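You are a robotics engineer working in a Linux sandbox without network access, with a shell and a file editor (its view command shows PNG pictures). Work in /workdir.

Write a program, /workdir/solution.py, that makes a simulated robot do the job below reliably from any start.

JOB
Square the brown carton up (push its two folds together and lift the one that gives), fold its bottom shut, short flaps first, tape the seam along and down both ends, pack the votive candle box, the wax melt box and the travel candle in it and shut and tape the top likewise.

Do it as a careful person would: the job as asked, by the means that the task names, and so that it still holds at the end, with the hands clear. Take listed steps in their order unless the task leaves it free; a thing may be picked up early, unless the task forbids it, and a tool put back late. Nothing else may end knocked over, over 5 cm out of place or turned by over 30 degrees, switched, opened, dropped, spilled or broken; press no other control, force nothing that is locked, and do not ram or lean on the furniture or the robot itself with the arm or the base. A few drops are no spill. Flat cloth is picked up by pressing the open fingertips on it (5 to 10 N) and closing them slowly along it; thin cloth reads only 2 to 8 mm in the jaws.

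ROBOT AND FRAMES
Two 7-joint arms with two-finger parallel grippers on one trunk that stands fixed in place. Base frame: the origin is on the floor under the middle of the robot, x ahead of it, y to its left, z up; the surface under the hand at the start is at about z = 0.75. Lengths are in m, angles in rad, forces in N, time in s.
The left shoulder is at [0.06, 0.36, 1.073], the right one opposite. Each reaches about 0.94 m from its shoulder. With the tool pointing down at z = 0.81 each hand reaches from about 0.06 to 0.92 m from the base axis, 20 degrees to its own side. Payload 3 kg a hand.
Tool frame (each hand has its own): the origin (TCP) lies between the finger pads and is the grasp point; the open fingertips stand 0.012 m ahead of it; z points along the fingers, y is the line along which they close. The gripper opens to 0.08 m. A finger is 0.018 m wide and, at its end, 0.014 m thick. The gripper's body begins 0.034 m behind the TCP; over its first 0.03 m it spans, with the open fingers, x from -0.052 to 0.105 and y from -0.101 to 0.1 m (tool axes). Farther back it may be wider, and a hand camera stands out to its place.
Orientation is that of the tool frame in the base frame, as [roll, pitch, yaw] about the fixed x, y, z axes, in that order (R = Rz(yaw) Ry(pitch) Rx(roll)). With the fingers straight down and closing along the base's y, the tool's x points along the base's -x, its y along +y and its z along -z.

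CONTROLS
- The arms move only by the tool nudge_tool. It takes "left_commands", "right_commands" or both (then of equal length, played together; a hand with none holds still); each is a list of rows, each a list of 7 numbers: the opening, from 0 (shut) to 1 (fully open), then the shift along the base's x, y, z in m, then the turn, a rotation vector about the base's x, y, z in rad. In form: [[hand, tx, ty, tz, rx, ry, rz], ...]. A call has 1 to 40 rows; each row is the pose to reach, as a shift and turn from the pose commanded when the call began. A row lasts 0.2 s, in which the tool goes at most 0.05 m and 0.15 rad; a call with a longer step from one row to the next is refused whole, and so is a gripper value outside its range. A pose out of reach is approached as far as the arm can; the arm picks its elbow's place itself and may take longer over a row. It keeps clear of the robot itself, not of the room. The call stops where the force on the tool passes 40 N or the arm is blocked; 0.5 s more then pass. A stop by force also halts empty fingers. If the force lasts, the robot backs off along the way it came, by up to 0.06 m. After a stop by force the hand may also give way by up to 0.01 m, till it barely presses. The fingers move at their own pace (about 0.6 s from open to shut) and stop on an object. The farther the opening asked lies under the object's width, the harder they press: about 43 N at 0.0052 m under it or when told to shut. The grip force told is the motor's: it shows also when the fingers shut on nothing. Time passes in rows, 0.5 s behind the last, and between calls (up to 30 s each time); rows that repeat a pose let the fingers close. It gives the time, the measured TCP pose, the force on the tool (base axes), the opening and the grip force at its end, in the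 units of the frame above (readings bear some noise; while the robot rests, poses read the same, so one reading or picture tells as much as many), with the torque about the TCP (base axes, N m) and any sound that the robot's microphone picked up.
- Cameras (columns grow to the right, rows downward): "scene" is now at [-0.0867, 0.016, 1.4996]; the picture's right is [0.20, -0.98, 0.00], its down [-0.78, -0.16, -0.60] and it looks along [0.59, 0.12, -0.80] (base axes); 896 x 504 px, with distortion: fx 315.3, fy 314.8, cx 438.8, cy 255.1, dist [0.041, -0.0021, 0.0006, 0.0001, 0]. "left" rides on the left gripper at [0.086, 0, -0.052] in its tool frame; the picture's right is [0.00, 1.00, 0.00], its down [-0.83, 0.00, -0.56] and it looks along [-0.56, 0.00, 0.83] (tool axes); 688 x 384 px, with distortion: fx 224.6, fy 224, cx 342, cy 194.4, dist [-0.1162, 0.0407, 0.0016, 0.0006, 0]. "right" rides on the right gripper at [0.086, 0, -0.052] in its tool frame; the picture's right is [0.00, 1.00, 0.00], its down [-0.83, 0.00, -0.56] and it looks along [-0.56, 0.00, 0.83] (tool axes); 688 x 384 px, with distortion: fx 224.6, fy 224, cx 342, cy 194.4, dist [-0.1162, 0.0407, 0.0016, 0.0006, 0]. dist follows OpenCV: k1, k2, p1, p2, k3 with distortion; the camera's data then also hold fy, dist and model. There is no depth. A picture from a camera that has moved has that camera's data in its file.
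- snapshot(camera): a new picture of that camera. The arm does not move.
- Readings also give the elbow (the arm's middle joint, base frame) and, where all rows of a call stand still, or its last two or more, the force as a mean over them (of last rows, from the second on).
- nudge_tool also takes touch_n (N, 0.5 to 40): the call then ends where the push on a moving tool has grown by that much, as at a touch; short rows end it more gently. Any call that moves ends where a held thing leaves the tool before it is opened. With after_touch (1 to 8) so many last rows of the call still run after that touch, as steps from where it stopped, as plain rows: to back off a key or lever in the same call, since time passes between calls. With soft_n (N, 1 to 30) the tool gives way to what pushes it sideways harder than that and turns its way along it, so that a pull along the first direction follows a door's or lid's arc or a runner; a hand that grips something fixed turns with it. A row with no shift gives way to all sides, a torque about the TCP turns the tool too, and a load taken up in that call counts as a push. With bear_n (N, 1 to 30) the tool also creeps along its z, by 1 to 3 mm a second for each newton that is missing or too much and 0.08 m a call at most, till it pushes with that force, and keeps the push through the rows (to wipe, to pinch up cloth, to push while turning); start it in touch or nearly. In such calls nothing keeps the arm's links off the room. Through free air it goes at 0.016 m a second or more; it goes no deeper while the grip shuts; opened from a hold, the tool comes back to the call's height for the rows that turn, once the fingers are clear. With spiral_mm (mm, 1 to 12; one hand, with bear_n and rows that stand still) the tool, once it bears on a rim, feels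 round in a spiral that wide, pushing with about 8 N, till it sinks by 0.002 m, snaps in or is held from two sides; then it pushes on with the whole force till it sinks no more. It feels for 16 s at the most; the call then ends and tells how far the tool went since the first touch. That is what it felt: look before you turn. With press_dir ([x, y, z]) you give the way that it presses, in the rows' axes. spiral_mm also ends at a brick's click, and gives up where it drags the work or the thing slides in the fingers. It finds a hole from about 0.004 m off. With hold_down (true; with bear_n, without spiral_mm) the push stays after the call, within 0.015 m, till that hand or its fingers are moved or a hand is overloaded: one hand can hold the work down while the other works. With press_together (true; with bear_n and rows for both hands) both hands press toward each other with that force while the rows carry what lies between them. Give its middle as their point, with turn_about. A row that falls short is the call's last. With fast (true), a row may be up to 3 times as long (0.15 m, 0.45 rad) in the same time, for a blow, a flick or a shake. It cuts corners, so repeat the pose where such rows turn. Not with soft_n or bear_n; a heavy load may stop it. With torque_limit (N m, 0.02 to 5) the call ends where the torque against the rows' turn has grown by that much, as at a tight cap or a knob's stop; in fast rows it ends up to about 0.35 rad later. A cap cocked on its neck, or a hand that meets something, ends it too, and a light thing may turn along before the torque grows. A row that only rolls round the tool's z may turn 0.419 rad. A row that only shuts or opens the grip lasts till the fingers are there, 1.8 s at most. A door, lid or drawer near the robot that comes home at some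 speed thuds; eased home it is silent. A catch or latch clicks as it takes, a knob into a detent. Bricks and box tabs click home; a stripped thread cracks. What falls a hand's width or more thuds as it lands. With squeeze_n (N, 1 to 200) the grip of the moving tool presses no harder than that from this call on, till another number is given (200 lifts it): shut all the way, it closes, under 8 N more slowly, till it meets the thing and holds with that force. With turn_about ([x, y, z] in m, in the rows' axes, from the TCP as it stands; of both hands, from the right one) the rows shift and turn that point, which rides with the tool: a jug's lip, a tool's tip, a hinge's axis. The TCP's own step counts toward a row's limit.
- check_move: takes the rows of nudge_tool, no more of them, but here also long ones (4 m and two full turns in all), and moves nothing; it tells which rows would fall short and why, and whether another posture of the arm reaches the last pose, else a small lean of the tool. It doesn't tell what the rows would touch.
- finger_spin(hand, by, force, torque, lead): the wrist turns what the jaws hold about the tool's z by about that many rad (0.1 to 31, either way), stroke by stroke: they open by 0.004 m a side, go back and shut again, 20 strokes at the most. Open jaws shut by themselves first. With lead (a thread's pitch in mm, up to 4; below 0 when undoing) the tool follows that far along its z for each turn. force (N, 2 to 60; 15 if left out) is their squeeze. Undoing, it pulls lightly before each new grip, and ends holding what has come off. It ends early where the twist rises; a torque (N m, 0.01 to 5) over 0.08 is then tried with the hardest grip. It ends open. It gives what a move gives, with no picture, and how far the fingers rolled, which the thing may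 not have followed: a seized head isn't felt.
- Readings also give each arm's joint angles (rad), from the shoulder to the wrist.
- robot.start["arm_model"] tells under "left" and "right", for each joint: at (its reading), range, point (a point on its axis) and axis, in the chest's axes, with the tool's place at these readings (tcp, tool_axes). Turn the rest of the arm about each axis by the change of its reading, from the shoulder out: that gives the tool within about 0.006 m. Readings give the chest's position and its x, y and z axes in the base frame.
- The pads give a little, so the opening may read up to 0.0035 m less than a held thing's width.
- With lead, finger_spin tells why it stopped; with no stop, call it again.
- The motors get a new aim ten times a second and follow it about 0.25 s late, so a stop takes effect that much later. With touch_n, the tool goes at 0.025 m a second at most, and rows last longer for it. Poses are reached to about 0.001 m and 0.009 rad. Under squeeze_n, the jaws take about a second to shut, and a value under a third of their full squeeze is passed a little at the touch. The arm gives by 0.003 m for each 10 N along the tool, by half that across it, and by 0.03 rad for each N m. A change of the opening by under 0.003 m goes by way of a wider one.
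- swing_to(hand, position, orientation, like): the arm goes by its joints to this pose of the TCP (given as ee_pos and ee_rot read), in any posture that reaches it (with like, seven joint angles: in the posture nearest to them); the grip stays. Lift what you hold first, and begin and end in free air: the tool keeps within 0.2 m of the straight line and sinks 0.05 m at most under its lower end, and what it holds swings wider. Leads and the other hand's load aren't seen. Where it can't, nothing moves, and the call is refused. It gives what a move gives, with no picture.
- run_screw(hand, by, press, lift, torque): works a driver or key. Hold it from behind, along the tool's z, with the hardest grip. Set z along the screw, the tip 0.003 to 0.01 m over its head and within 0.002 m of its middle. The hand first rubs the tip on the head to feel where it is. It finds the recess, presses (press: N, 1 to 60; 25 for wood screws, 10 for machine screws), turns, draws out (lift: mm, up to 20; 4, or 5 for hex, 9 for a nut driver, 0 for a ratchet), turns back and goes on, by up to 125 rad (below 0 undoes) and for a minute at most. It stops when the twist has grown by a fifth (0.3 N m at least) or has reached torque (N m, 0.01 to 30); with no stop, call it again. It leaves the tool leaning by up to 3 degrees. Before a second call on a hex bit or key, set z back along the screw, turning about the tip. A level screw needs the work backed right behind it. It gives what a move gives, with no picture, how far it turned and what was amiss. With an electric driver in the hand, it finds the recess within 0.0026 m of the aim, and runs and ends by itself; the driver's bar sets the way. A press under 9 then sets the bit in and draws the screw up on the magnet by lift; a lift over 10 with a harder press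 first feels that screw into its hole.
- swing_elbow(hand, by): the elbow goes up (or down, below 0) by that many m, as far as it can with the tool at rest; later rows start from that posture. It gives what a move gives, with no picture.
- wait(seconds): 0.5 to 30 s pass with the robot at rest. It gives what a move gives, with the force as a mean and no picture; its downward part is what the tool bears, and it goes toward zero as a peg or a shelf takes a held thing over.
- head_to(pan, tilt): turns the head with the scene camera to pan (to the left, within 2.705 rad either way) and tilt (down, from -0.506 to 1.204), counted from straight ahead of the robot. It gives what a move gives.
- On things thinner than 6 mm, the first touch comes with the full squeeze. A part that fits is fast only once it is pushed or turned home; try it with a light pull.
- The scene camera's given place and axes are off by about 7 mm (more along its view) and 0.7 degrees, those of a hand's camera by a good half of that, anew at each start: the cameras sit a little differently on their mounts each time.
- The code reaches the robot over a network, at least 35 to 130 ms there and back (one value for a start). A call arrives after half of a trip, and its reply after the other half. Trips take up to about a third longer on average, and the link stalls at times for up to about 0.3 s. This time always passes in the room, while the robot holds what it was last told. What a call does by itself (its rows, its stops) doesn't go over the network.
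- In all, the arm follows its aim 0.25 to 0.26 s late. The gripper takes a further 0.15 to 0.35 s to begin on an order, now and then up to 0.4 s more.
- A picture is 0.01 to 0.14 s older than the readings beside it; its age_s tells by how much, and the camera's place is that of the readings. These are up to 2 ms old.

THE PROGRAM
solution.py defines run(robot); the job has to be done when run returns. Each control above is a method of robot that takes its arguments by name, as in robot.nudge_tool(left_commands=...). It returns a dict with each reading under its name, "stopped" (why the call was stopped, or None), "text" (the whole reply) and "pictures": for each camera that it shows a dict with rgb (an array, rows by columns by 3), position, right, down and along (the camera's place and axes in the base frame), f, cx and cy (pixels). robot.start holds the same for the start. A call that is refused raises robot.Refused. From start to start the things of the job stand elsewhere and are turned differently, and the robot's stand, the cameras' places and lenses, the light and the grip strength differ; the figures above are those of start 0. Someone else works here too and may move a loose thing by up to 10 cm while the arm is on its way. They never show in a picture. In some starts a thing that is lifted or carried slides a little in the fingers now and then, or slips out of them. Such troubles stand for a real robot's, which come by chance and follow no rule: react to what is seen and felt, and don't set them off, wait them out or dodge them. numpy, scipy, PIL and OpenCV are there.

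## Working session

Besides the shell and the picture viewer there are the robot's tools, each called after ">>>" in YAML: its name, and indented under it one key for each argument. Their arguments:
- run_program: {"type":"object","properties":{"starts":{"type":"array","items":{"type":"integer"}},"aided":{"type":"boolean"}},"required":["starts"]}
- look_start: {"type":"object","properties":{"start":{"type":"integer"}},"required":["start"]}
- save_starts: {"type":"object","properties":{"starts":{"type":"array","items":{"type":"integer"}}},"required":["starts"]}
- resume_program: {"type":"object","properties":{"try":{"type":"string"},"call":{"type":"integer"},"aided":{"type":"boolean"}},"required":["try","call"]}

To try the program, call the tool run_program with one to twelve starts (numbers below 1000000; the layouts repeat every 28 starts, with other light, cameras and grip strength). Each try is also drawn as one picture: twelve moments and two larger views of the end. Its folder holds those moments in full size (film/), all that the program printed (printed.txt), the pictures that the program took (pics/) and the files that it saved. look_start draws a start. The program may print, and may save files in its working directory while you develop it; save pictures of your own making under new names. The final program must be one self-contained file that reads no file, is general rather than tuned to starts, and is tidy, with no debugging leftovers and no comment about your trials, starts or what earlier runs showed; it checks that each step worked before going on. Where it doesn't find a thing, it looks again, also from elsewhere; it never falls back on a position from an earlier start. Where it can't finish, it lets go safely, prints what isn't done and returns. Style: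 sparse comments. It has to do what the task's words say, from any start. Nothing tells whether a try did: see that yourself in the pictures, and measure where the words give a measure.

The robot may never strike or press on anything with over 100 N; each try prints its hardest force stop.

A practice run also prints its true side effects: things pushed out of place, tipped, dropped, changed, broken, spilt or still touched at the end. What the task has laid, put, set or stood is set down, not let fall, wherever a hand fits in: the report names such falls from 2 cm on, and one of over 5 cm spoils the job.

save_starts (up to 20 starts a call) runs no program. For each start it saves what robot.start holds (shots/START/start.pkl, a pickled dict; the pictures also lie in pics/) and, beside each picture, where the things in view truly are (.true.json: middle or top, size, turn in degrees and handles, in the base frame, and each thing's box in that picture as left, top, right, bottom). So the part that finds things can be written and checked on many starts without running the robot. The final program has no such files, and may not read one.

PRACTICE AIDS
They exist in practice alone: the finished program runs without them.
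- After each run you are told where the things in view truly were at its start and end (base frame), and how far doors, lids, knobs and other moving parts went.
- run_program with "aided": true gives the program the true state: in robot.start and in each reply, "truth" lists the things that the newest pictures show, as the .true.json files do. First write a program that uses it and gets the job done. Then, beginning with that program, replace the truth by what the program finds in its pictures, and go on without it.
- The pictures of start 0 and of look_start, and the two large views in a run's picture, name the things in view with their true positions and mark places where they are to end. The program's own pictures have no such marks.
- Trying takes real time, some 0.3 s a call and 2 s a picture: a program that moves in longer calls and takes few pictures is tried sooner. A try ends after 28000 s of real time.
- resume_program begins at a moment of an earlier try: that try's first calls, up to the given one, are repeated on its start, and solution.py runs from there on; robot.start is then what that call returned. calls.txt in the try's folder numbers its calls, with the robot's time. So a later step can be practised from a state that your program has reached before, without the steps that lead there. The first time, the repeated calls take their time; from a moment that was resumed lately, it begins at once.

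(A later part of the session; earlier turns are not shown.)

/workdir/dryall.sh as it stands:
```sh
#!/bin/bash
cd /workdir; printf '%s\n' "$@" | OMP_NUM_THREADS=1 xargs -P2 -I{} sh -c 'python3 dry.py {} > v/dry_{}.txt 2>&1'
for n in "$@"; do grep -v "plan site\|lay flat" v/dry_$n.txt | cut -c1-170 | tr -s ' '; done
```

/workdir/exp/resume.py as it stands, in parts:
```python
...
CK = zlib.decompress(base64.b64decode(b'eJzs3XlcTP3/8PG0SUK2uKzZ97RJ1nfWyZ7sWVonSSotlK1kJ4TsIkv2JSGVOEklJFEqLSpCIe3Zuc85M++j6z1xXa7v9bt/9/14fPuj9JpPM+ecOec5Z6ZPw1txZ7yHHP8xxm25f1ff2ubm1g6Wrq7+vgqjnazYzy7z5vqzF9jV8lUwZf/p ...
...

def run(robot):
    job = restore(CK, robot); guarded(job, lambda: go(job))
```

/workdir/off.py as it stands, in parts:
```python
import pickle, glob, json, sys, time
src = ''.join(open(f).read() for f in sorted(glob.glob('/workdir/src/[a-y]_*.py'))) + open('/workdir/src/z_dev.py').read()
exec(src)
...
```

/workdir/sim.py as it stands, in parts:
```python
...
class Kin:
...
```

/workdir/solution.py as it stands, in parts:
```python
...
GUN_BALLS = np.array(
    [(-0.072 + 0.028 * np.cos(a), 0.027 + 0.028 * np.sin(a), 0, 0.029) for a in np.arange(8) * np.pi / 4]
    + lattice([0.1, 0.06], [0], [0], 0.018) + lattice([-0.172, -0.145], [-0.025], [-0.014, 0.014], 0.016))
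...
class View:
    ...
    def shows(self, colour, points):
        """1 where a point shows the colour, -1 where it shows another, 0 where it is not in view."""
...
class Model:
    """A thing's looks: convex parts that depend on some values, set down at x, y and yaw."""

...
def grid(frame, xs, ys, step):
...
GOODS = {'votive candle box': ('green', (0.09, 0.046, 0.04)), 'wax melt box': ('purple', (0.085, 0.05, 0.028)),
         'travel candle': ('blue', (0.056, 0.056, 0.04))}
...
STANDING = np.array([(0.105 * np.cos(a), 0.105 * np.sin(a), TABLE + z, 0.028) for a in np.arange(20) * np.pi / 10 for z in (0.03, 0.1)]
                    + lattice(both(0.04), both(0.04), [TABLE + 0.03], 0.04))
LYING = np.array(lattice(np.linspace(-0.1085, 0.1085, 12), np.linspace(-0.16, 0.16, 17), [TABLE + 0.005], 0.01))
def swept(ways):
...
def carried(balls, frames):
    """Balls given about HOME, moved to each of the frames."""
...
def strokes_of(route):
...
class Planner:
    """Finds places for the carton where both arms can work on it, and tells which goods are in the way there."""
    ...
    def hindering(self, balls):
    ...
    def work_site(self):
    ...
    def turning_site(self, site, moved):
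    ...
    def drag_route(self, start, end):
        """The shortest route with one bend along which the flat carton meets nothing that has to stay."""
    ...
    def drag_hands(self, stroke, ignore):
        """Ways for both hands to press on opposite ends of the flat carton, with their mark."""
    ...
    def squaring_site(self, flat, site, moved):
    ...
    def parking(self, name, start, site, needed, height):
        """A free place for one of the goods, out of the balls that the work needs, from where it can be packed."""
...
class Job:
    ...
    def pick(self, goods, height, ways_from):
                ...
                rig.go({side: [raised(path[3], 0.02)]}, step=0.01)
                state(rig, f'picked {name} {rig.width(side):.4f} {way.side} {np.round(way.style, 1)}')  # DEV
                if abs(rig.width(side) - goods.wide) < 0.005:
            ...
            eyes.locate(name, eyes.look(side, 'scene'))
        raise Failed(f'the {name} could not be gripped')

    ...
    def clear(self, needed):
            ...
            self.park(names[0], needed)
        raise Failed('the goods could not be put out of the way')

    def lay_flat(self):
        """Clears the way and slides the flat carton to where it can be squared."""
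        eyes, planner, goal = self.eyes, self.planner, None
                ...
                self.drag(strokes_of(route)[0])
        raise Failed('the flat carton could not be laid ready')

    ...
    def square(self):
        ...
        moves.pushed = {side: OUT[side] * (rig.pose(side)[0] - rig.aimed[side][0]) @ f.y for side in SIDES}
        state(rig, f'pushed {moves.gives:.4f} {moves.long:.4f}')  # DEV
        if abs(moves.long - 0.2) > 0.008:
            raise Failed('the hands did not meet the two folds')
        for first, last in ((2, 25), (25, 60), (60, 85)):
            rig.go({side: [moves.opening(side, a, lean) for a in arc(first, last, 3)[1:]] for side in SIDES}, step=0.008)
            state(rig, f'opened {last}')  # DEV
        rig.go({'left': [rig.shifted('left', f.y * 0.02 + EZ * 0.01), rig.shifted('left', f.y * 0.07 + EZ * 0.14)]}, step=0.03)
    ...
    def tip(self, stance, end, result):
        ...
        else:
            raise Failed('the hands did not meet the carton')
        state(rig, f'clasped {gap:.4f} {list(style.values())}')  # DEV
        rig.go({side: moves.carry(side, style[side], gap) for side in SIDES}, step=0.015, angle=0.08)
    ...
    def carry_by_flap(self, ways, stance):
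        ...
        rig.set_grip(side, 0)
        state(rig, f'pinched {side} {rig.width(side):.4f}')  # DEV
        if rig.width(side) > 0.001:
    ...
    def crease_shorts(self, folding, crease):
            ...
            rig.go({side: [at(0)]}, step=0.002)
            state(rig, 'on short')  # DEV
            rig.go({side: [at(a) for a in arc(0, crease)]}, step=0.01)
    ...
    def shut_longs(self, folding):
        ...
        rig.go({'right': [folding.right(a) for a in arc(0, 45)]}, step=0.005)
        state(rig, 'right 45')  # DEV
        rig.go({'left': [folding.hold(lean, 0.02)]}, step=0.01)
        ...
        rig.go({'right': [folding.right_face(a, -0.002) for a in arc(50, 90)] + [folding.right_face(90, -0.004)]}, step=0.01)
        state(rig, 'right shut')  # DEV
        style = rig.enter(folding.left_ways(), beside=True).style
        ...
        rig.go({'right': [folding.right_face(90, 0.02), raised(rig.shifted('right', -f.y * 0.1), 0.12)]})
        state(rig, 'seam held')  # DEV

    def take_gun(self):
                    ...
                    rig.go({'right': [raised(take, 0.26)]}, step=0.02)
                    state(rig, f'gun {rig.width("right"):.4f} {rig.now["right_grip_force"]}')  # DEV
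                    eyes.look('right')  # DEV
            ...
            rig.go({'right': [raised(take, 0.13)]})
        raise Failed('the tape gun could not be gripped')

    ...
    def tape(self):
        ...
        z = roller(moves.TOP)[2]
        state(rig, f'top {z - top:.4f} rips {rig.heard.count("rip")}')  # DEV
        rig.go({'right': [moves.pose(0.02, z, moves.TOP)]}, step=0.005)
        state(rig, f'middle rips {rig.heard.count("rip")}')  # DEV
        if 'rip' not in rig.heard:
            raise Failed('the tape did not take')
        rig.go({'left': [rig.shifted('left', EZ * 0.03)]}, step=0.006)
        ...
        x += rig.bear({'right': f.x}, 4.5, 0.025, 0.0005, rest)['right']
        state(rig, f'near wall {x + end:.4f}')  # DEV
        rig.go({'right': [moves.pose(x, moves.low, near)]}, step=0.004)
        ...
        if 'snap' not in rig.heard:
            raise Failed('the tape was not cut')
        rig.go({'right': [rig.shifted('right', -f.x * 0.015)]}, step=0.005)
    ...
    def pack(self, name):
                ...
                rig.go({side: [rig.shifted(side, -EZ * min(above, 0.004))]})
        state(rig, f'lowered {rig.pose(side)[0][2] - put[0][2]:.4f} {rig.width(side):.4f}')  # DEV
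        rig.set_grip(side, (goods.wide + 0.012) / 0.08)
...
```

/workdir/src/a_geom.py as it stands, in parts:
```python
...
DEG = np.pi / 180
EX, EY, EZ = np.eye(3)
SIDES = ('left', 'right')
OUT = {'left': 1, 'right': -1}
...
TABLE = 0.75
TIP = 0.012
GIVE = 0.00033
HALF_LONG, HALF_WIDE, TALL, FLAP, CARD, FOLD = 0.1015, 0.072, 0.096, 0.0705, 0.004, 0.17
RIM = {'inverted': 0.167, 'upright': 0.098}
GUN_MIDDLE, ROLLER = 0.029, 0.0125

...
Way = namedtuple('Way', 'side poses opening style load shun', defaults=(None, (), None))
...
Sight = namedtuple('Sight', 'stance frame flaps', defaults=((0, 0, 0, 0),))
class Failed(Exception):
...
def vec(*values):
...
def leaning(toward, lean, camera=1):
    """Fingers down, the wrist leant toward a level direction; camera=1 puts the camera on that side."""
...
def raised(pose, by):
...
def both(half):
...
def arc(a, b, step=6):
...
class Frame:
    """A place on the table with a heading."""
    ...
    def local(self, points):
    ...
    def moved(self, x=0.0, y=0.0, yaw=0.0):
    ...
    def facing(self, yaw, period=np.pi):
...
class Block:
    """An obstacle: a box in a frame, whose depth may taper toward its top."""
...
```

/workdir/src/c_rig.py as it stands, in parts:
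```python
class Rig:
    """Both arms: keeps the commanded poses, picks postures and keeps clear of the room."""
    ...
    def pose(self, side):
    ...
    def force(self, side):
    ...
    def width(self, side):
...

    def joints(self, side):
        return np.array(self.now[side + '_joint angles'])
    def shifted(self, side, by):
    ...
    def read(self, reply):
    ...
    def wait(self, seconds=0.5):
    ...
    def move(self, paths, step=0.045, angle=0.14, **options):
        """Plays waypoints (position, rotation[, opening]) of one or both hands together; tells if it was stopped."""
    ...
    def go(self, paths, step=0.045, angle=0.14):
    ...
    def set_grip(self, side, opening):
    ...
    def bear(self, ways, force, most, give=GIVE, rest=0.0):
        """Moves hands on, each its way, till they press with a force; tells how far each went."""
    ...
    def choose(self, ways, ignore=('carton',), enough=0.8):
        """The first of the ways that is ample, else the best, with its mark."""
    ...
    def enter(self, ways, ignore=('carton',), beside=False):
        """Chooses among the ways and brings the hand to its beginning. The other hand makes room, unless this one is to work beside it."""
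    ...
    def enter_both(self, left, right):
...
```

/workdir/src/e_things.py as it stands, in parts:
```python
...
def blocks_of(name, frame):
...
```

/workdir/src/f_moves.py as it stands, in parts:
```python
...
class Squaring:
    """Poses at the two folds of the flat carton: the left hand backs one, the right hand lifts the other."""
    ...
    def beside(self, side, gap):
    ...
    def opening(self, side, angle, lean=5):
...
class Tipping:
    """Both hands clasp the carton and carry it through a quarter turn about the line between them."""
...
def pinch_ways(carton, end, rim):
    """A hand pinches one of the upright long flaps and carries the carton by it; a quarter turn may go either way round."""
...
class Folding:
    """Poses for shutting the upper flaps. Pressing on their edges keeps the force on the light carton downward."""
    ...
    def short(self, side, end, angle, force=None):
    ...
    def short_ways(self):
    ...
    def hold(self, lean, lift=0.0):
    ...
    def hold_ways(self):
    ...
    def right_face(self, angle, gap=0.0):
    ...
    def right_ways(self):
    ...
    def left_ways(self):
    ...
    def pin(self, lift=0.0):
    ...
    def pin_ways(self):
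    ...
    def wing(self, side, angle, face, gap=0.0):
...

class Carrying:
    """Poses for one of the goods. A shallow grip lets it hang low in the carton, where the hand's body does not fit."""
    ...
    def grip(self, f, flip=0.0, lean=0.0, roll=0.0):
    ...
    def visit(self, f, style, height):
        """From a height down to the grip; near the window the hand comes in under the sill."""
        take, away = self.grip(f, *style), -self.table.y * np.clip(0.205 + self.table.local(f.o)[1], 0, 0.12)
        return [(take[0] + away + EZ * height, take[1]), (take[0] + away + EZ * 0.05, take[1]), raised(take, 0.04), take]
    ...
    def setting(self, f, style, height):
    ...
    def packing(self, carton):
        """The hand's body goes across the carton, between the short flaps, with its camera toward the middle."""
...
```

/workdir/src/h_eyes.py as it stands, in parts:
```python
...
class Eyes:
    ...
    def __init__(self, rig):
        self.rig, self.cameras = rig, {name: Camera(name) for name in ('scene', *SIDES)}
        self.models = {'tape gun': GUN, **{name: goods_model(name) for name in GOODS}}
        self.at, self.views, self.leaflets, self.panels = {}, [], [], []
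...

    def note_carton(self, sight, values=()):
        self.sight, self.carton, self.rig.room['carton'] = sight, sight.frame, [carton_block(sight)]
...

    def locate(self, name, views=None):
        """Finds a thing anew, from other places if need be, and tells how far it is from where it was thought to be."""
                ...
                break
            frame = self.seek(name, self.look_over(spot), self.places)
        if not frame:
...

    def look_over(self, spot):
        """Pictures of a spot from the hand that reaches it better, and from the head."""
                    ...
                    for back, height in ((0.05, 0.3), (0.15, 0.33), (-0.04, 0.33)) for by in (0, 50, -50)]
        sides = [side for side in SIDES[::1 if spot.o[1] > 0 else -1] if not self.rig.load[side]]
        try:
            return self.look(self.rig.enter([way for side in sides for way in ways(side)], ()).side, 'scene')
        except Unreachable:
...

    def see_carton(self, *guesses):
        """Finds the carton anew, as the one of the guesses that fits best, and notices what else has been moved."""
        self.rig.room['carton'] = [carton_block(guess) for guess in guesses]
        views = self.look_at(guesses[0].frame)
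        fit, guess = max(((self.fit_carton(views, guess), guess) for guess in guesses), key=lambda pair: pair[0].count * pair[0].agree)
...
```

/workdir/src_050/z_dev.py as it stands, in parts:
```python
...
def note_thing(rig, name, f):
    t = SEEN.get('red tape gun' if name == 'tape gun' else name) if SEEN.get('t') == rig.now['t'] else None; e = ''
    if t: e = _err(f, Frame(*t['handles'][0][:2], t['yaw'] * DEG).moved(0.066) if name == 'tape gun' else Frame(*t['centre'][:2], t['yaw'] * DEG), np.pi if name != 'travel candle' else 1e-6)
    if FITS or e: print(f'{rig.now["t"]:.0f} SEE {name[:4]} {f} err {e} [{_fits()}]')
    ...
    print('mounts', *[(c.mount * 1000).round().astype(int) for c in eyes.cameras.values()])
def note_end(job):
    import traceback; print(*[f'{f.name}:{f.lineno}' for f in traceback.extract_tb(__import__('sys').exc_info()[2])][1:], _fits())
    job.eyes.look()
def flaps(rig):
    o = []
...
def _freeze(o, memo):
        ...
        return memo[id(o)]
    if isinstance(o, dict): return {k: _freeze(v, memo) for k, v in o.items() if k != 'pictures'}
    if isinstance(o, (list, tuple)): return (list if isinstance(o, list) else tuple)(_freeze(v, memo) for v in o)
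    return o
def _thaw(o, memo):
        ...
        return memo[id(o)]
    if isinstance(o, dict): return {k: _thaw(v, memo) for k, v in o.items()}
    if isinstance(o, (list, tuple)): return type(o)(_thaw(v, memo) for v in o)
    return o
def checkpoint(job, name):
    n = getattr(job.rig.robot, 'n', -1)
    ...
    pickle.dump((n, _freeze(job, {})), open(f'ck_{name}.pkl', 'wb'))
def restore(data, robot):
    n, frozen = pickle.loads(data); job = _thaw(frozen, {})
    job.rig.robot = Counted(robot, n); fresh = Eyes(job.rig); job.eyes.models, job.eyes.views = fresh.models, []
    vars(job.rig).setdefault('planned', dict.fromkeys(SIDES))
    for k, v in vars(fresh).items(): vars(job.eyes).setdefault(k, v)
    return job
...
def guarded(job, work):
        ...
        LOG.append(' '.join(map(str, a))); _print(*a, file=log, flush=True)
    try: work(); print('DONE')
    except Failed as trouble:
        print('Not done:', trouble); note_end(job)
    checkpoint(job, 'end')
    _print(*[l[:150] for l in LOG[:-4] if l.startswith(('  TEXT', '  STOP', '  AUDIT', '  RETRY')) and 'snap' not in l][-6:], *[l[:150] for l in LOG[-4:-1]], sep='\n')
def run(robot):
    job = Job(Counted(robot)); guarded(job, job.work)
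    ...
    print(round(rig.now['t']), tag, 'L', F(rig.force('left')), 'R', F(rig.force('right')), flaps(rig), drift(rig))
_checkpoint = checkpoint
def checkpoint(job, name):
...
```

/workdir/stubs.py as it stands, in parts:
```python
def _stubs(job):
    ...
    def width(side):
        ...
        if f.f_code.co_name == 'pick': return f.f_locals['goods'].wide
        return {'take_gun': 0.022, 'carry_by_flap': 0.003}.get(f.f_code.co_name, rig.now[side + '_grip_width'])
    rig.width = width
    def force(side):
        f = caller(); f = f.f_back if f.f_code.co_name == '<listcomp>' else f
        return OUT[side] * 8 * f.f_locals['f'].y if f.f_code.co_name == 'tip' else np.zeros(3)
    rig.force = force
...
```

```bash
cd /workdir; cat > src/j_job.py <<'E'


class Job:
    def __init__(self, robot):
        self.rig = Rig(robot)
        self.eyes = Eyes(self.rig)
        self.planner = self.site = self.turning = self.needed = self.gun_home = self.gripped = None
        self.creased, self.cut, self.taped, self.packed = set(), set(), set(), set()
        self.outcomes, self.failures, self.held = [], Counter(), np.zeros(4)

    def work(self):
        for _ in range(120):
            step = self.next_step()
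            if not step:
                return
            checkpoint(self, step.__name__)  # DEV
            try:
                step()
            except Exception as trouble:
                print(f'Trouble in {step.__name__}: {trouble}')
                note_end(self)  # DEV
                self.failures[step.__name__] += 1
                self.let_go()
                if self.failures[step.__name__] > 4:
                    return
                if isinstance(trouble, Unreachable):
                    self.needed = None
                if self.eyes.sight and step != self.review:
                    self.outcomes.append(self.eyes.sight)

    def next_step(self):
        """What is to be done next, going by what was last seen."""
        if not self.planner:
            return self.survey
        if self.rig.load['right']:
            return self.lay_gun
        if self.outcomes:
            return self.review
        if self.gun_home:
            return self.take_gun
        if 'upright' in self.taped:
            return None
        if self.needed is None:
            return self.plan
        stance, f, (*longs, _, _) = self.eyes.sight
        if stance == 'flat':
            return self.square
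        if min(longs) > -28 and self.planner.hindering(self.needed):
            return self.clear
        if stance not in RIM or stance in self.taped:
            return self.tip
        if np.abs(longs).max() < 18 and f.facing(self.site.yaw).off(self.site, 0.2) > 0.03 + 0.02 * self.failures['carry']:
            return self.carry
        if stance == 'upright' and len(self.packed) < len(GOODS):
            return self.pack if max(longs) < -28 else self.spread_longs
        if min(longs) < -22:
            return self.raise_longs
        return self.seal if stance in self.creased else self.crease_shorts

    def undone(self):
        parts = {'squaring the carton up': self.eyes.sight and self.eyes.sight.stance != 'flat',
                 'shutting and taping the bottom': 'inverted' in self.taped,
                 **{f'packing the {name}': name in self.packed for name in GOODS},
                 'shutting and taping the top': 'upright' in self.taped, 'putting the tape gun back': not self.gun_home}
        return [part for part, done in parts.items() if not done]

    def let_go(self):
        """Frees the hands after a mishap and draws them up; the gun is kept until it can be laid down."""
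        rig, table, paths = self.rig, self.eyes.table, {}
        rig.wait()
        for side in SIDES:
            if rig.load[side] and not rig.holds(side):
                rig.load[side] = ()
                self.eyes.lose('tape gun', side)
            if not rig.load[side] and rig.grip[side] < 0.05 and rig.width(side) > 0.0015:
                rig.set_grip(side, min(1.0, rig.width(side) / 0.08 + 0.25))
            p, R = rig.aimed[side]
            back = p + (0.015 * EZ if rig.load[side] else -0.02 * R[:, 2])
            out = back + 0.02 * EZ + (from_window(table, back) if table else 0)
            paths[side] = [(back, R), (out, R), (vec(*out[:2], max(out[2], TABLE + 0.3 + 0.12 * bool(rig.load[side]))), R)]
        if rig.move(paths, step=0.02):
            for side in SIDES:
                rig.move({side: paths[side][2:]}, step=0.02)

    def survey(self):
        self.eyes.survey()
        self.planner = Planner(self.rig, self.eyes.table)

    def plan(self):
        planner = self.planner
        self.site, closing = planner.work_site()
        self.turning, turning = planner.turning_site(self.site, planner.hindering(closing))
        self.needed = np.vstack([closing, turning, swept(gun_ways(self.eyes.at['tape gun']))])
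        print('site', self.site, 'turning', self.turning)  # DEV

    def review(self):
        """Sees what has become of the carton, and finds what has slipped out of a hand."""
        eyes = self.eyes
        eyes.see_carton(self.outcomes, self.failures['review'])
        stance, f, flaps = eyes.sight
        if stance in self.cut and min(flaps[:2]) > 75:
            self.taped.add(stance)
        for name in eyes.models:
            if name not in self.rig.room and name not in self.packed:
                eyes.locate(name)
                if name in GOODS and stance == 'upright' and (np.abs(f.local(eyes.at[name].o)[:2]) < (HALF_LONG, HALF_WIDE)).all():
                    self.packed.add(name)
                    del self.rig.room[name]
        if self.gun_home and eyes.at['tape gun'].off(self.gun_home) < 0.025:
            self.gun_home = None
        self.outcomes, self.cut = [], set()

    def clear(self, more=()):
        """Puts goods that are in the way aside."""
        needed = np.vstack([self.needed, *more])
        for _ in range(6):
            names = self.planner.hindering(needed)
            if not names:
                return
            self.park(names[0], needed)
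        raise Failed('the goods could not be put out of the way')

    def lay_flat(self):
        """Clears the way and slides the flat carton to where it can be squared."""
        eyes, planner, goal = self.eyes, self.planner, None
        for _ in range(7):
            if goal is None:
                goal, balls = planner.squaring_site(eyes.carton, self.turning, planner.hindering(self.needed))
                print('flat', eyes.carton, 'to', goal)  # DEV
                self.clear([balls])
                eyes.see_carton([eyes.sight])
            flat = eyes.carton
            off = flat.off(goal, FOLD)
            if off < 0.03 and min(self.rig.choose(Squaring(flat).ways(side))[0] for side in SIDES) > 0.05:
                return
            route = planner.drag_route(flat, goal) if off > 0.004 else None
            if route is None or planner.hindering(carried(LYING, route[len(route) // 3:])):
                goal = None
            else:
                self.drag(strokes_of(route)[0])
        raise Failed('the flat carton could not be laid ready')

    def drag(self, stroke):
        rig = self.rig
        ways = self.planner.drag_hands(stroke, ('carton',))[1]
        rig.enter_both(ways[:1], ways[1:])
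        self.eyes.check_carton(*SIDES)
        rig.go({way.side: [raised(way.poses[1], 0.02), raised(way.poses[1], 0.004)] for way in ways}, step=0.02)
        gone = rig.bear(dict.fromkeys(SIDES, -EZ), 4, 0.016)
        rig.go({way.side: [raised(pose, 0.004 - gone[way.side]) for pose in way.poses[2:-1]] for way in ways}, step=0.012)
        state(rig, 'dragged')  # DEV
        rig.go({way.side: [raised(way.poses[-2], 0.01), way.poses[-1]] for way in ways}, step=0.03)
        self.eyes.see_carton([Sight('flat', stroke[-1])])

    def square(self):
        self.lay_flat()
        rig, f = self.rig, self.eyes.carton
        moves = Squaring(f)
        lean = rig.enter_both(*map(moves.ways, SIDES))[0].style
        self.eyes.check_carton(*SIDES)
        rig.go({side: [raised(moves.beside(side, 0.008), 0.025)] for side in SIDES}, step=0.03)
        rig.go({side: [moves.beside(side, 0.008), moves.beside(side, 0.0)] for side in SIDES}, step=0.005)
        rig.bear({side: -OUT[side] * f.y for side in SIDES}, 21, 0.025)
        left, right = (rig.pose(side) for side in SIDES)
        moves.gives = f.local(right[0] + right[1] @ vec(0, -0.04, TIP))[1]
        moves.long = f.local(left[0])[1] - 0.009 - moves.gives - 0.14
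        moves.pushed = {side: OUT[side] * (rig.pose(side)[0] - rig.aimed[side][0]) @ f.y for side in SIDES}
        state(rig, f'pushed {moves.gives:.4f} {moves.long:.4f}')  # DEV
        if abs(moves.long - 0.2) > 0.008:
            raise Failed('the hands did not meet the two folds')
        self.outcomes = [Sight('tube', f.moved(0, 0.005))]
        for first, last in ((2, 25), (25, 60), (60, 85)):
            rig.go({side: [moves.opening(side, a, lean) for a in arc(first, last, 3)[1:]] for side in SIDES}, step=0.008)
            state(rig, f'opened {last}')  # DEV
        rig.go({'left': [rig.shifted('left', f.y * 0.02 + EZ * 0.01), rig.shifted('left', f.y * 0.07 + EZ * 0.14)]}, step=0.03)

        def round_from(pose, first, angle, by=0.0):
            return pose[0] + 0.14 * f.R @ vec(0, np.cos(first * DEG) - np.cos(angle * DEG), np.sin(angle * DEG) - np.sin(first * DEG)) + by, pose[1]

        # The folds are pushed well past square, since they spring back.
        rig.go({'right': [round_from(rig.aimed['right'], 81.5, a) for a in arc(84, 140, 3)]}, step=0.01)
        rig.wait(2)
        state(rig, 'creased')  # DEV
        easing = [round_from(rig.pose('right'), 141, a, np.interp(a, [100, 141], [0.007, 0]) * EZ - np.interp(a, [100, 120], [0.005, 0]) * f.y)
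                  for a in arc(138, 82, 3)]
        rig.go({'right': easing + [(easing[-1][0] - f.y * 0.03 + EZ * 0.03, easing[-1][1])]}, step=0.01)

    def tip(self):
        rig, (stance, f, _), end = self.rig, self.eyes.sight, self.turning
        moves = Tipping(stance, f, end)
        style = {way.side: way.style for way in rig.enter_both(*map(moves.ways, SIDES))}
        self.eyes.check_carton(*SIDES)

        def poses(*at):
            return {side: [moves.pose(side, style[side], *where) for where in at] for side in SIDES}

        rig.go(poses((0, 0.014, 0.02), (0, 0.012), (0, 0.003)), step=0.02)
        gap = 0.003
        for _ in range(8):
            push = np.mean([OUT[side] * rig.force(side) @ f.y for side in SIDES])
            if push > 6.5:
                break
            gap -= min(0.003, (9 - push) * GIVE)
            rig.go(poses((0, gap)), step=0.003)
        else:
            raise Failed('the hands did not meet the carton')
        state(rig, f'clasped {gap:.4f} {list(style.values())}')  # DEV
        self.outcomes = [Sight(TIPPED[stance], end.moved(yaw=np.pi / 2 * (stance == 'tube'))), self.eyes.sight._replace(frame=end)]
        rig.go({side: moves.carry(side, style[side], gap) for side in SIDES}, step=0.015, angle=0.08)
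        rig.go(poses((1, gap)), step=0.003)
        state(rig, 'set down')  # DEV
        rig.go(poses((1, gap + 0.003), (1, 0.012)), step=0.005)
        rig.go(poses((1, 0.03, 0.09)))

    def carry(self):
        rig, sight = self.rig, self.eyes.sight
        way = rig.enter(pinch_ways(sight.frame, self.site, RIM[sight.stance]))
        side = way.side
        self.eyes.check_carton(side)
        rig.go({side: way.poses[1:2]}, step=0.02)
        rig.set_grip(side, 0)
        state(rig, f'pinched {side} {rig.width(side):.4f}')  # DEV
        if rig.width(side) < 0.001:
            raise Failed('the fingers missed the flap')
        self.outcomes = [sight._replace(frame=self.site)]
        rig.go({side: way.poses[2:-2]}, step=0.012, angle=0.08)
        rig.go({side: way.poses[-2:-1]}, step=0.004)
        rig.set_grip(side, 0.5)
        rig.go({side: [raised(rig.aimed[side], 0.055)]})

    def folding(self):
        stance, f, flaps = self.eyes.sight
        return Folding(f, RIM[stance], flaps)

    def crease_shorts(self):
        """Folds both short flaps in, past level, since they spring back."""
        rig, sight, folding = self.rig, self.eyes.sight, self.folding()
        side, crease = rig.enter(folding.short_ways()).side, 106 if sight.stance == 'inverted' else 103
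        self.eyes.check_carton(side)
        self.outcomes = [sight._replace(flaps=(*sight.flaps[:2], 50, 50))]
        for end in (1, -1):
            def at(angle, force=None):
                return folding.short(side, end, angle, force)
            rig.go({side: [raised(at(0, 0), 0.02), at(0, -9)]}, step=0.03)
            rig.go({side: [at(0)]}, step=0.002)
            state(rig, 'on short')  # DEV
            rig.go({side: [at(a) for a in arc(0, crease)]}, step=0.01)
            state(rig, 'short')  # DEV
            rig.go({side: [at(a, 0) for a in arc(crease, 60, 12)] + [raised(at(60, 0), 0.055)]})
        self.creased.add(sight.stance)

    def shut_longs(self, folding):
        """Folds the long flaps over the short ones; ends with the left fingertips across the seam."""
        rig, f, start = self.rig, folding.f, folding.start['right']
        if start < 25:
            lean = rig.enter(folding.hold_ways()).style
            self.eyes.check_carton('left')
            rig.go({'left': [folding.hold(lean, 0.052)]}, step=0.02)
            rig.go({'left': [folding.hold(lean)]}, step=0.004)
            state(rig, 'held')  # DEV
        rig.enter(folding.right_ways(), beside=start < 25)
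        rig.go({'right': [folding.right(start, -9)]}, step=0.01)
        rig.go({'right': [folding.right(a) for a in arc(start, max(45, start))]}, step=0.005)
        state(rig, 'right 45')  # DEV
        if start < 25:
            rig.go({'left': [folding.hold(lean, 0.02)]}, step=0.01)
            rig.go({'left': [(folding.hold(lean, 0.095)[0] + f.y * 0.005, leaning(f.y, max(10, lean) * DEG))]}, step=0.02)
        rig.go({'right': [folding.right(a) for a in arc(max(45, start), 90)]}, step=0.01)
        rig.go({'right': [folding.right(a, 0) for a in arc(90, 45, 12)] + [folding.right_face(45, 0.008)]}, step=0.01)
        rig.go({'right': [folding.right_face(a, -0.002) for a in arc(50, 90)] + [folding.right_face(90, -0.004)]}, step=0.01)
        state(rig, 'right shut')  # DEV
        style, start = rig.enter(folding.left_ways(), beside=True).style, folding.start['left']
        rig.go({'left': [folding.left(style, start, -9)]}, step=0.01)
        rig.go({'left': [folding.left(style, a) for a in arc(start, 90)] + [(*folding.left(style, 90), 0.22)] * 3}, step=0.005)
        rig.go({'left': [folding.left(style, 90, 20)], 'right': [folding.right_face(90, 0.004)]}, step=0.002)
        rig.go({'right': [folding.right_face(90, 0.02), raised(rig.shifted('right', -f.y * 0.1), 0.12)]})
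        state(rig, 'seam held')  # DEV
        if rig.force('left')[2] < 5:
            raise Failed('the left hand is not on the seam')

    def seal(self):
        sight, folding = self.eyes.sight, self.folding()
        self.outcomes = [sight._replace(flaps=(left, right, 50, 50)) for left, right in ((45, 45), (sight.flaps[0], 45))]
        self.shut_longs(folding)
        self.rig.room['carton'] = [Block(folding.f, both(0.104), both(0.074), (0, folding.rim + CARD / 2))]
        self.take_gun(True)
        self.outcomes = [sight._replace(flaps=(90, 90, 90, 90)), self.outcomes[0]]
        self.tape(folding)
        self.cut.add(sight.stance)

    def take_gun(self, beside=False):
        """Grips the handle right at the roll, where the head's weight turns it least."""
        rig, eyes = self.rig, self.eyes
        for _ in range(5):
            rig.enter(gun_ways(eyes.at['tape gun']), ('tape gun',), beside)
            if eyes.locate('tape gun', eyes.look('right', 'scene'), ('right',)) > 0.012:
                continue
            take, behind = (gun_grip(eyes.at['tape gun'].moved(by)) for by in (0.001, -0.006))
            rig.go({'right': [raised(behind, 0.035)]}, step=0.03)
            if not rig.move({'right': [behind]}, step=0.01, touch_n=5):
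                rig.go({'right': [take]}, step=0.004)
                rig.set_grip('right', 0)
                if abs(rig.width('right') - 0.022) < 0.005:
                    self.gripped, self.held, self.gun_home = eyes.gun_in_hand(), np.zeros(4), self.gun_home or eyes.at['tape gun']
                    rig.load['right'] = (GUN_BALLS,)
                    del rig.room['tape gun']
                    rig.go({'right': [raised(take, 0.01)]}, step=0.003)
                    rig.go({'right': [raised(take, 0.13)]}, step=0.015)
                    state(rig, f'gun {rig.width("right"):.4f} {rig.now["right_grip_force"]}')  # DEV
                    return
                rig.set_grip('right', 0.7)
            rig.go({'right': [raised(behind, 0.13)]})
        raise Failed('the tape gun could not be gripped')

    def lay_gun(self):
        rig, eyes = self.rig, self.eyes
        homes = [self.gun_home.moved(x, y) for x, y in ((0, 0), (0, 0.018), (0, -0.018), (-0.018, 0))]
        grips = [gun_grip(home.moved(self.held[0])) for home in homes]
        way = rig.enter([Way('right', [raised(put, 0.13), raised(put, 0.03)], 0.0, (home, put), [GUN_BALLS]) for home, put in zip(homes, grips)], ())
        home, put = way.style
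        rig.go({'right': [raised(put, 0.05)]}, step=0.02)
        rig.go({'right': [raised(put, 0.003)]}, step=0.006)
        rig.bear({'right': -EZ}, 1.5, 0.02)
        rig.set_grip('right', 0.7)
        rig.load['right'] = ()
        eyes.note('tape gun', home)
        rig.go({'right': [gun_grip(home.moved(self.held[0] - 0.005)), raised(put, 0.13)]}, step=0.03)
        eyes.locate('tape gun', eyes.look('right', 'scene'))
        if eyes.at['tape gun'].off(self.gun_home) > 0.03:
            raise Failed('the tape gun is not back in its place')
        self.gun_home = None

    def aim_gun(self, folding):
        """Brings the gun behind the carton, allowing for how it has slid in the hand."""
        for _ in range(3):
            moves = Taping(folding.f, folding.rim, self.held)
            way, seen = self.rig.enter(moves.ways(), beside=True), self.eyes.gun_in_hand()
            if not self.rig.holds('right'):
                raise Failed('the tape gun slipped out')
            if seen is None or self.gripped is None:
                return moves, way.style
            held = (seen - self.gripped) * (1, 0, 1, 1)
            change, self.held = np.abs((held - self.held) * (1, 1, 1, 0.17)).max(), held
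            if change < 0.004:
                return moves, way.style
        raise Failed('the tape gun keeps sliding in the hand')

    def tape(self, folding):
        rig, f = self.rig, folding.f
        moves, (far, near) = self.aim_gun(folding)
        end, top = moves.END, moves.top + ROLLER

        def roller(pitch):
            return f.local(rig.aimed['right'][0] - moves.pose(0, 0, pitch)[0] + f.o)

        def rounding(side, x, z, pitches):
            return [moves.pose(x - side * ROLLER * (1 - np.cos(a)), z - ROLLER * (1 - np.sin(a)), pitch)
                    for a, pitch in zip(np.linspace(0, np.pi / 2, 5), np.linspace(*pitches, 5))]

        rig.wait()
        rest, rig.heard = rig.force('right'), ''
        rig.go({'right': [moves.pose(end + 0.015, moves.low, far)]}, step=0.02)
        rig.bear({'right': -f.x}, 4.5, 0.03, 0.0006, rest)
        x = roller(far)[0]
        state(rig, f'far wall {x - end:.4f} {far} {near}')  # DEV
        rig.go({'right': rounding(1, x, top - 0.004, (far, moves.TOP))}, step=0.004)
        rig.bear({'right': -EZ}, 7, 0.015, rest=rest)
        z = roller(moves.TOP)[2]
        state(rig, f'top {z - top:.4f} rips {rig.heard.count("rip")}')  # DEV
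        rig.go({'right': [moves.pose(0.02, z, moves.TOP)]}, step=0.005)
        state(rig, f'middle rips {rig.heard.count("rip")}')  # DEV
        if 'rip' not in rig.heard:
            raise Failed('the tape did not take')
        rig.go({'left': [rig.shifted('left', EZ * 0.03)]}, step=0.006)
        rig.go({'left': [rig.shifted('left', f.R @ vec(-0.02, 0.1, 0.02))]})
        rig.enter(folding.pin_ways(), beside=True)
        rig.go({'left': [folding.pin(0.004)]}, step=0.012)
        rig.bear({'left': -EZ}, 10, 0.016)
        x = -end + 0.001
        rig.go({'right': [moves.pose(-0.05, z, 65)]}, step=0.005)
        rig.go({'right': rounding(-1, x, z, (near, near + 4))[::-1]}, step=0.004)
        rig.go({'right': [moves.pose(x, top - 0.022, near)]}, step=0.004)
        x += rig.bear({'right': f.x}, 4.5, 0.025, 0.0005, rest)['right']
        state(rig, f'near wall {x + end:.4f}')  # DEV
        rig.go({'right': [moves.pose(x, moves.low, near)]}, step=0.004)
        for pitch in range(48, 76, 4):
            rig.go({'right': [moves.cutting(x, pitch)]}, step=0.005)
            if 'snap' in rig.heard:
                break
        state(rig, f'cut {pitch} {"snap" in rig.heard} rips {rig.heard.count("rip")}')  # DEV
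        rig.go({'right': [rig.shifted('right', -f.x * 0.015)]}, step=0.005)
        if 'snap' not in rig.heard:
            raise Failed('the tape was not cut')
        self.eyes.gun_in_hand()  # DEV
        rig.go({'right': [moves.pose(-end - 0.02, top + 0.04, pitch)], 'left': [folding.pin(0.05)]}, step=0.02)

    def spread_longs(self):
        rig, sight, folding = self.rig, self.eyes.sight, self.folding()
        rig.enter_both(*map(folding.spread_ways, SIDES))
        self.eyes.check_carton(*SIDES)
        self.outcomes = [sight._replace(flaps=(-47, -47, 0, 0))]
        rig.go({side: [folding.wing(side, 0, -1, 0.01)] for side in SIDES}, step=0.015)
        rig.go({side: [folding.wing(side, a, -1) for a in arc(0, -95)] for side in SIDES}, step=0.01)
        rig.go({side: [folding.wing(side, a, -1) for a in arc(-95, -40, 12)] + [raised(folding.wing(side, -30, -1), 0.08)] for side in SIDES}, step=0.015)

    def raise_longs(self):
        rig, sight, folding = self.rig, self.eyes.sight, self.folding()
        rig.enter_both(*map(folding.raise_ways, SIDES))
        self.eyes.check_carton(*SIDES)
        self.outcomes = [sight._replace(flaps=(-8, -8, 0, 0))]
        rig.go({side: [folding.wing(side, -55, 1, 0.02)] for side in SIDES}, step=0.02)
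        rig.go({side: [folding.wing(side, a, 1) for a in arc(-55, 16)] for side in SIDES}, step=0.008)
        rig.go({side: [folding.wing(side, -5, 1, 0.02), raised(folding.wing(side, -5, 1, 0.025), 0.06)] for side in SIDES}, step=0.015)

    def pick(self, goods, ways_from):
        """Grips one of the goods after a last look at it."""
        rig, eyes, name = self.rig, self.eyes, goods.name
        for _ in range(5):
            way = rig.enter(ways_from(eyes.at[name]), (name, 'carton'))
            side = way.side
            if eyes.locate(name, eyes.look(side, 'scene')) > 0.012:
                continue
            path = goods.visit(eyes.at[name], way.style, 0.1)
            rig.go({side: path[:3]}, step=0.025)
            if not rig.move({side: path[3:]}, step=0.01, touch_n=4):
                rig.set_grip(side, 0)
                state(rig, f'picked {name} {rig.width(side):.4f} {way.side} {np.round(way.style, 1)}')  # DEV
                if 0.02 < rig.width(side) < goods.wide + 0.008:
                    return way
                rig.set_grip(side, way.opening)
            rig.go({side: path[2::-1]}, step=0.025)
            eyes.locate(name, eyes.look(side, 'scene'))
        raise Failed(f'the {name} could not be gripped')

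    def move_goods(self, goods, height, ways_from, put):
        """Picks one of the goods, lifts it to a height and has it put down; if that fails, it goes back to its place."""
        rig, way = self.rig, self.pick(goods, ways_from)
        side, start = way.side, self.eyes.at[goods.name]
        del rig.room[goods.name]
        try:
            rig.go({side: [raised(rig.aimed[side], 0.02)]}, step=0.01)
            rig.go({side: goods.visit(start, way.style, height)[2::-1]}, step=0.03)
            put(way)
        except Failed:
            self.eyes.lose(goods.name, side)
            if rig.holds(side):
                p, R = rig.aimed[side]
                rig.go({side: [(p + from_window(goods.table, p) + EZ * max(0, TABLE + height + 0.03 - p[2]), R)]})
                self.set_down(goods, way, start, height)
            raise

    def set_down(self, goods, way, place, height):
        rig, side, path = self.rig, way.side, goods.setting(place, way.style, height)
        rig.go({side: path[:3] + [raised(path[3], 0.012)]}, step=0.03)
        rig.move({side: [raised(path[3], -0.002)]}, step=0.004, touch_n=5)
        rig.set_grip(side, way.opening)
        self.eyes.note(goods.name, place)
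        rig.go({side: goods.setting(place, way.style, 0.1)[2::-1]}, step=0.025)
        self.eyes.locate(goods.name, self.eyes.look(side, 'scene'))

    def park(self, name, needed):
        goods, height = Carrying(name, self.eyes.table), 0.08 if self.eyes.sight.stance == 'flat' else 0.21
        end = self.planner.parking(name, self.eyes.at[name], self.site, needed, height)
        print('park', name, self.eyes.at[name], end)  # DEV
        self.move_goods(goods, height, lambda f: goods.moving_ways(f, end, height), lambda way: self.set_down(goods, way, end, height))

    def pack(self):
        rig, eyes, name = self.rig, self.eyes, next(name for name in GOODS if name not in self.packed)
        goods, carton = Carrying(name, eyes.table), eyes.carton
        over, put = goods.packing(carton)

        def lower(way):
            side = way.side
            rig.go({side: [over]}, step=0.03)
            eyes.check_carton()
            rig.go({side: [raised(put, 0.04)]}, step=0.025)
            rig.go({side: [raised(put, 0.012)]}, step=0.007)
            for _ in range(4):
                above = rig.aimed[side][0][2] - put[0][2]
                if above > 0.0005 and rig.force(side)[2] < 20:
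                    rig.go({side: [rig.shifted(side, -EZ * min(above, 0.004))]})
            state(rig, f'lowered {rig.pose(side)[0][2] - put[0][2]:.4f} {rig.width(side):.4f}')  # DEV
            rig.set_grip(side, (goods.wide + 0.012) / 0.08)
            rig.go({side: [over]}, step=0.025)
            inside = grid(carton, both(0.085), both(0.055), 0.005) + EZ * 0.05
            share = (eyes.view(side).shows(GOODS[name][0], inside) > 0).mean()
            print(f'  packed share {share:.2f}')  # DEV
            if share < 0.025:
                raise Failed(f'the {name} is not in the carton')
            self.packed.add(name)

        if rig.choose(goods.packing_ways(eyes.at[name], carton), (name, 'carton'))[0] < 0.2:
            self.park(name, carried(STANDING, [carton]))
        self.move_goods(goods, 0.2, lambda f: goods.packing_ways(f, carton), lower)
        if len(self.packed) == len(GOODS):
            self.outcomes = [eyes.sight]


def run(robot):
    job = Job(robot)
    job.work()
    if job.undone():
        print('Not done:', ', '.join(job.undone()))
E
python3 - <<'E'
def sub(path, *pairs):
    s = open(path).read()
    for a, b in pairs:
        assert s.count(a) == 1, (path, s.count(a), a)
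        s = s.replace(a, b)
    open(path, 'w').write(s)
sub('/workdir/src/a_geom.py', ("GUN_MIDDLE, ROLLER", "TIPPED = {'tube': 'inverted', 'inverted': 'side', 'side': 'upright'}\nGUN_MIDDLE, ROLLER"))
sub('/workdir/src/c_rig.py', ('''    def joints(self, side):''', '''    def holds(self, side):
        return self.grip[side] < 0.05 and self.width(side) > 0.012 and 'left the tool' not in str(self.now['stopped'])

    def joints(self, side):'''))
sub('/workdir/src/f_moves.py', ('''class Carrying:''', '''def from_window(table, point):
    """The shift that brings a hand at a point out from under the window's sill."""
    return -table.y * np.clip(0.205 + table.local(point)[1], 0, 0.12)


class Carrying:'''),
 ("take, away = self.grip(f, *style), -self.table.y * np.clip(0.205 + self.table.local(f.o)[1], 0, 0.12)", "take, away = self.grip(f, *style), from_window(self.table, f.o)"))
sub('/workdir/src/h_eyes.py',
 ("def see_carton(self, *guesses):", "def see_carton(self, guesses, misses=0):"),
 ("views = self.look_at(guesses[0].frame)", "views = self.look_at(guesses[0].frame.moved(*0.06 * bool(misses) * vec(-np.sin(2 * misses), np.cos(2 * misses))))"),
 ("    def note_carton(", '''    def lose(self, name, side):
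        """A thing that has left a hand is to be sought under it."""
        self.at[name] = Frame(*self.rig.aimed[side][0][:2], self.at[name].yaw)

    def note_carton('''),
 ("def locate(self, name, views=None):", "def locate(self, name, views=None, sides=SIDES):"),
 ("frame = self.seek(name, self.look_over(spot), self.places)", "frame = self.seek(name, self.look_over(spot, sides), self.places)"),
 ("def look_over(self, spot):", "def look_over(self, spot, sides=SIDES):"),
 ("""        sides = [side for side in SIDES[::1 if spot.o[1] > 0 else -1] if not self.rig.load[side]]
""", """        free = [side for side in sides[::1 if spot.o[1] > 0 else -1] if not self.rig.load[side]]
"""),
 ("[way for side in sides for way in ways(side)], ()).side", "[way for side in free for way in ways(side)], (), len(sides) < 2).side"))

s = open('/workdir/src/z_dev.py').read()
s = s.replace(".moved(0.066) if", ".moved(0.066) if")
a, b = s.index("def note_end(job):"), s.index("def flaps(rig):")
s = s[:a] + '''def note_end(job):
    import traceback; print('  RETRY', round(job.rig.now['t']), *[f'{f.name}:{f.lineno}' for f in traceback.extract_tb(__import__('sys').exc_info()[2])][1:], _fits())
    job.eyes.look()
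''' + s[b:]
a, b = s.index("def checkpoint(job, name):"), s.index("def restore(")
s = s[:a] + '''class Enough(BaseException): pass
LAST = []
def checkpoint(job, name):
    n = getattr(job.rig.robot, 'n', -1); JOB[:] = [job]
    job.count = getattr(job, 'count', -1) + 1; tag = f'{job.count}{name}'
    print(f'== {tag} call {n} t {job.rig.now["t"]:.0f}')
    job.count -= 1; pickle.dump((n, _freeze(job, {})), open(f'ck_{tag}.pkl', 'wb')); job.count += 1
    if LAST and LAST[0] == name:
        LAST.pop(0)
        if not LAST: raise Enough
''' + s[b:]
s = s.replace("""    if isinstance(o, dict): return {k: _freeze(v, memo) for k, v in o.items() if k != 'pictures'}
""", """    if isinstance(o, Counter): return o
    if isinstance(o, Sight): return {'__sight': _freeze(tuple(o), memo)}
    if isinstance(o, dict): return {k: _freeze(v, memo) for k, v in o.items() if k != 'pictures'}
""").replace("""    if isinstance(o, dict): return {k: _thaw(v, memo) for k, v in o.items()}
""", """    if isinstance(o, Counter): return o
    if isinstance(o, dict) and '__sight' in o: return Sight(*_thaw(o['__sight'], memo))
    if isinstance(o, dict): return {k: _thaw(v, memo) for k, v in o.items()}
""")
s = s.replace("    vars(job.rig).setdefault('planned', dict.fromkeys(SIDES))\n", """    if 'left_ee_pos' in robot.start and 'resumed' in globals():
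        off = {k: np.linalg.norm(np.subtract(robot.start[k + '_ee_pos'], job.rig.now[k + '_ee_pos'])) for k in SIDES}
        job.rig.now.update({k: v for k, v in robot.start.items() if k in job.rig.now})
        for k in SIDES:
            if off[k] > 0.0015: _print('REPLAY OFF', k, off[k].round(4)); job.rig.aimed[k] = job.rig.pose(k)
""")
a, b = s.index("    try: work(); print('DONE')"), s.index("def run(robot):")
s = s[:a] + '''    try: work()
    except Enough: pass
    LAST.clear(); checkpoint(job, 'end')
    _print(*[l[:140] for l in LOG if l.startswith(('  TEXT', '  STOP', '  AUDIT', 'Trouble')) and 'snap' not in l][:8], 'UNDONE ' + ', '.join(job.undone()) if job.undone() else 'DONE', sep='\\n')
''' + s[b:]
s = s[:s.index("_checkpoint = checkpoint")]
open('/workdir/src/z_dev.py', 'w').write(s)
E
cat > rs.sh <<'E'
#!/bin/bash
# rs.sh TRY STEP [STOP-BEFORE[,..]|-] [extra.py]: builds solution.py that goes on from a checkpoint
cd /workdir; python3 - "$@" <<'P'
import sys,base64,zlib,pickle
t,step=sys.argv[1:3]; last=sys.argv[3].split(',') if len(sys.argv)>3 and sys.argv[3]!='-' else []
d=open(f'runs/{t}/ck_{step}.pkl','rb').read()
print('call',pickle.loads(d)[0])
extra=open(sys.argv[4]).read() if len(sys.argv)>4 else "def go(job): job.work()\n"
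open('exp/resume.py','w').write(f"import base64, zlib\nresumed = True\nLAST[:] = {last!r}\nCK = zlib.decompress(base64.b64decode({base64.b64encode(zlib.compress(d))!r}))\n{extra}\ndef run(robot):\n    job = restore(CK, robot); guarded(job, lambda: go(job))\n")
P
./mk.sh exp/resume.py
E
./mk.sh; python3 -m pyflakes solution.py 2>&1 | grep -v "redefinition" | head; cat t4.py | head -30
```

```text
python3.13: No module named pyflakes
import off
from off import *
def scene(n):
    rig=fake(n); d=pickle.load(open(f'shots/{n}/scene.pkl','rb')); table=Frame(*d['table'])
    rig.room={'walls':blocks_of('walls',table),'leaflets':[b for l in d['L'] for b in blocks_of('leaflet',Frame(*l))],
      'clutter':[Block(table,(a[0]-.01,b[0]+.01),(a[1]-.01,b[1]+.01),(0,0.12)) for a,b in d['clutter'] if 0.1<a[0]<0.5 and b[1]<-0.8 and b[1]>-1.2]}
    at={k:Frame(*v) for k,v in d['at'].items()}
    rig.room.update({k:blocks_of(k,v) for k,v in at.items()})
    return rig,table,Frame(*d['flat']),at
if __name__=='__main__':
  off.VERBOSE=sys.argv[1]=='v'
  for n in map(int,sys.argv[2:]):
    rig,table,flat,at=scene(n); P=Planner(rig,table); t=time.time()
    try:
        site,balls=P.work_site(); h=P.hindering(balls)
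        M=lambda moves:(lambda m:f'{min(m):.2f}@{np.argmin(m)}')([rig.choose(w,P.ignore)[0] for w in moves])
        print(n,'site',site,M(closing_moves(site)),end=' ')
        c,b1=P.turning_site(site,h); h=P.hindering(np.vstack([balls,b1])); print('turn',c if c is not site else '=',M(turning_moves(site,c)),[k[0] for k in h],end=' ')
        g,b2=P.squaring_site(flat,c,h)
        print('flat',flat,'->',g if g is not flat else 'stay',[k[0] for k in P.hindering(b2) if k not in h],f'{time.time()-t:.0f}s',end=' ')
        need=np.vstack([balls,b1,b2]); rig.room['carton']=[Block(flat,both(0.1185),both(0.17),(0,0.013))]
        for k in GOODS:
            m=rig.choose(packing_ways(k,at[k],site),(k,'carton',*list(GOODS)[:list(GOODS).index(k)]))[0]
            if k in P.hindering(need) or m<0.3:
                p=P.parking(k,at[k],site,need,0.08); print(k[0],f'{m:.1f}',at[k],p,f"{rig.choose(moving_ways(k,at[k],p,0.08),(k,))[0]:.1f}",end='; '); rig.room[k]=blocks_of(k,p)
        print(f'{time.time()-t:.0f}s',flush=True)
    except Failed as e: print(n,e,f'{time.time()-t:.0f}s',flush=True)
```

```bash
cd /workdir; cat > dry.py <<'E'
"""The whole job on the kinematic stand-in, with vision and forces stubbed: finds planning faults."""
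import off, sim, io, contextlib, os
from sim import *
from t4 import scene
G = vars(off)
def dry(n):
    rig, table, flat, at = scene(n); job = Job(rig.robot); job.rig = rig; rig.robot = K = Kin(rig); job.eyes = eyes = Eyes(rig)
    at['tape gun'] = at['tape gun'].moved(0.007); rig.room['tape gun'] = blocks_of('tape gun', at['tape gun'])
    eyes.table, eyes.at = table, at; eyes.note_carton(Sight('flat', flat))
    eyes.survey = lambda: eyes.look_at(Frame(min(flat.o[0], 0.6), np.clip(flat.o[1], -0.3, 0.15), 0))
    eyes.look = lambda *a: []
    eyes.locate = lambda *a, **k: 0.0
    eyes.check_carton = lambda *a: None
    eyes.gun_in_hand = lambda: np.zeros(4)
    eyes.view = lambda side: type('V', (), {'shows': lambda s, c, p: np.ones(len(p))})()
    def see_carton(guesses, misses=0):
        rig.room['carton'] = [carton_block(g) for g in guesses]; eyes.look_at(guesses[0].frame); eyes.note_carton(guesses[0], [0, *np.multiply(guesses[0].flaps, DEG)] * (guesses[0].stance != 'flat'))
    eyes.see_carton = see_carton
    exec(open('stubs.py').read(), G, locals())
    times = []
    def checkpoint(job, name): K.log.append(f' {name}:'); print('==', name); times.append((name, time.time()))
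    def note_end(job):
        import traceback; print('  FAILED', *[f'{f.name}:{f.lineno}' for f in traceback.extract_tb(sys.exc_info()[2])][1:])
        if not os.path.exists(f'/workdir/v/ck_{n}.pkl'):
            fr = G['_freeze'](job, {})
            for o in (fr['rig'], fr['eyes']): [o.pop(k) for k, v in list(o.items()) if callable(v)]
            pickle.dump((0, fr), open(f'/workdir/v/ck_{n}.pkl', 'wb'))
    if os.path.exists(f'/workdir/v/ck_{n}.pkl'): os.remove(f'/workdir/v/ck_{n}.pkl')
    G.update(checkpoint=checkpoint, note_end=note_end); out = io.StringIO()
    with contextlib.redirect_stdout(out): job.work()
    for l in out.getvalue().split('\n'):
        if l.startswith('=='): name = l[3:]
        if l.startswith(('  ', 'site', 'flat', 'park', 'Trouble')) and 'share' not in l: print(f'   {name}', l[:150])
    print('   undone', job.undone(), 'swings', ''.join(K.log).count('S'), [(a[0], round(b[1] - a[1])) for a, b in zip(times, times[1:]) if b[1] - a[1] > 25])
    return job
if __name__ == '__main__':
    for n in map(int, sys.argv[1:]):
        t = time.time(); print('layout', n, flush=True); dry(n); print(f'   {time.time() - t:.0f}s', flush=True)
E
python3 - <<'E'
s=open('/workdir/stubs.py').read()
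s=s.replace("'carry_by_flap': 0.003}","'carry': 0.003, 'holds': 0.022}")
s=s.replace("if f.f_code.co_name == 'tip' else np.zeros(3)","if f.f_code.co_name == 'tip' else EZ * 10 * (f.f_code.co_name == 'shut_longs')")
open('/workdir/stubs.py','w').write(s)
E
sed -i 's/plan site\\|lay flat/plan site\\|square flat/' dryall.sh; ./dryall.sh 7 22
```

```text
layout 7
 undone [] swings 21 []
 78s
layout 22
 square LOW 3 left -0.12 [ 1.6 -0.1 6. 14.2 2. 1.4 21.8]
 review AUDIT 47 left limit 0.30 agility 0.05 []
 seal AUDIT 79 apart -0.013 (32, 10)
 seal AUDIT 80 apart -0.013 (32, 10)
 pack park travel candle (0.8630, -0.0480, 0.0) (0.7291, -0.1721, 0.0)
 seal AUDIT 250 apart -0.015 (32, 10)
 seal AUDIT 251 apart -0.014 (32, 10)
 undone [] swings 15 [('plan', 27), ('square', 36), ('pack', 31)]
 146s
```

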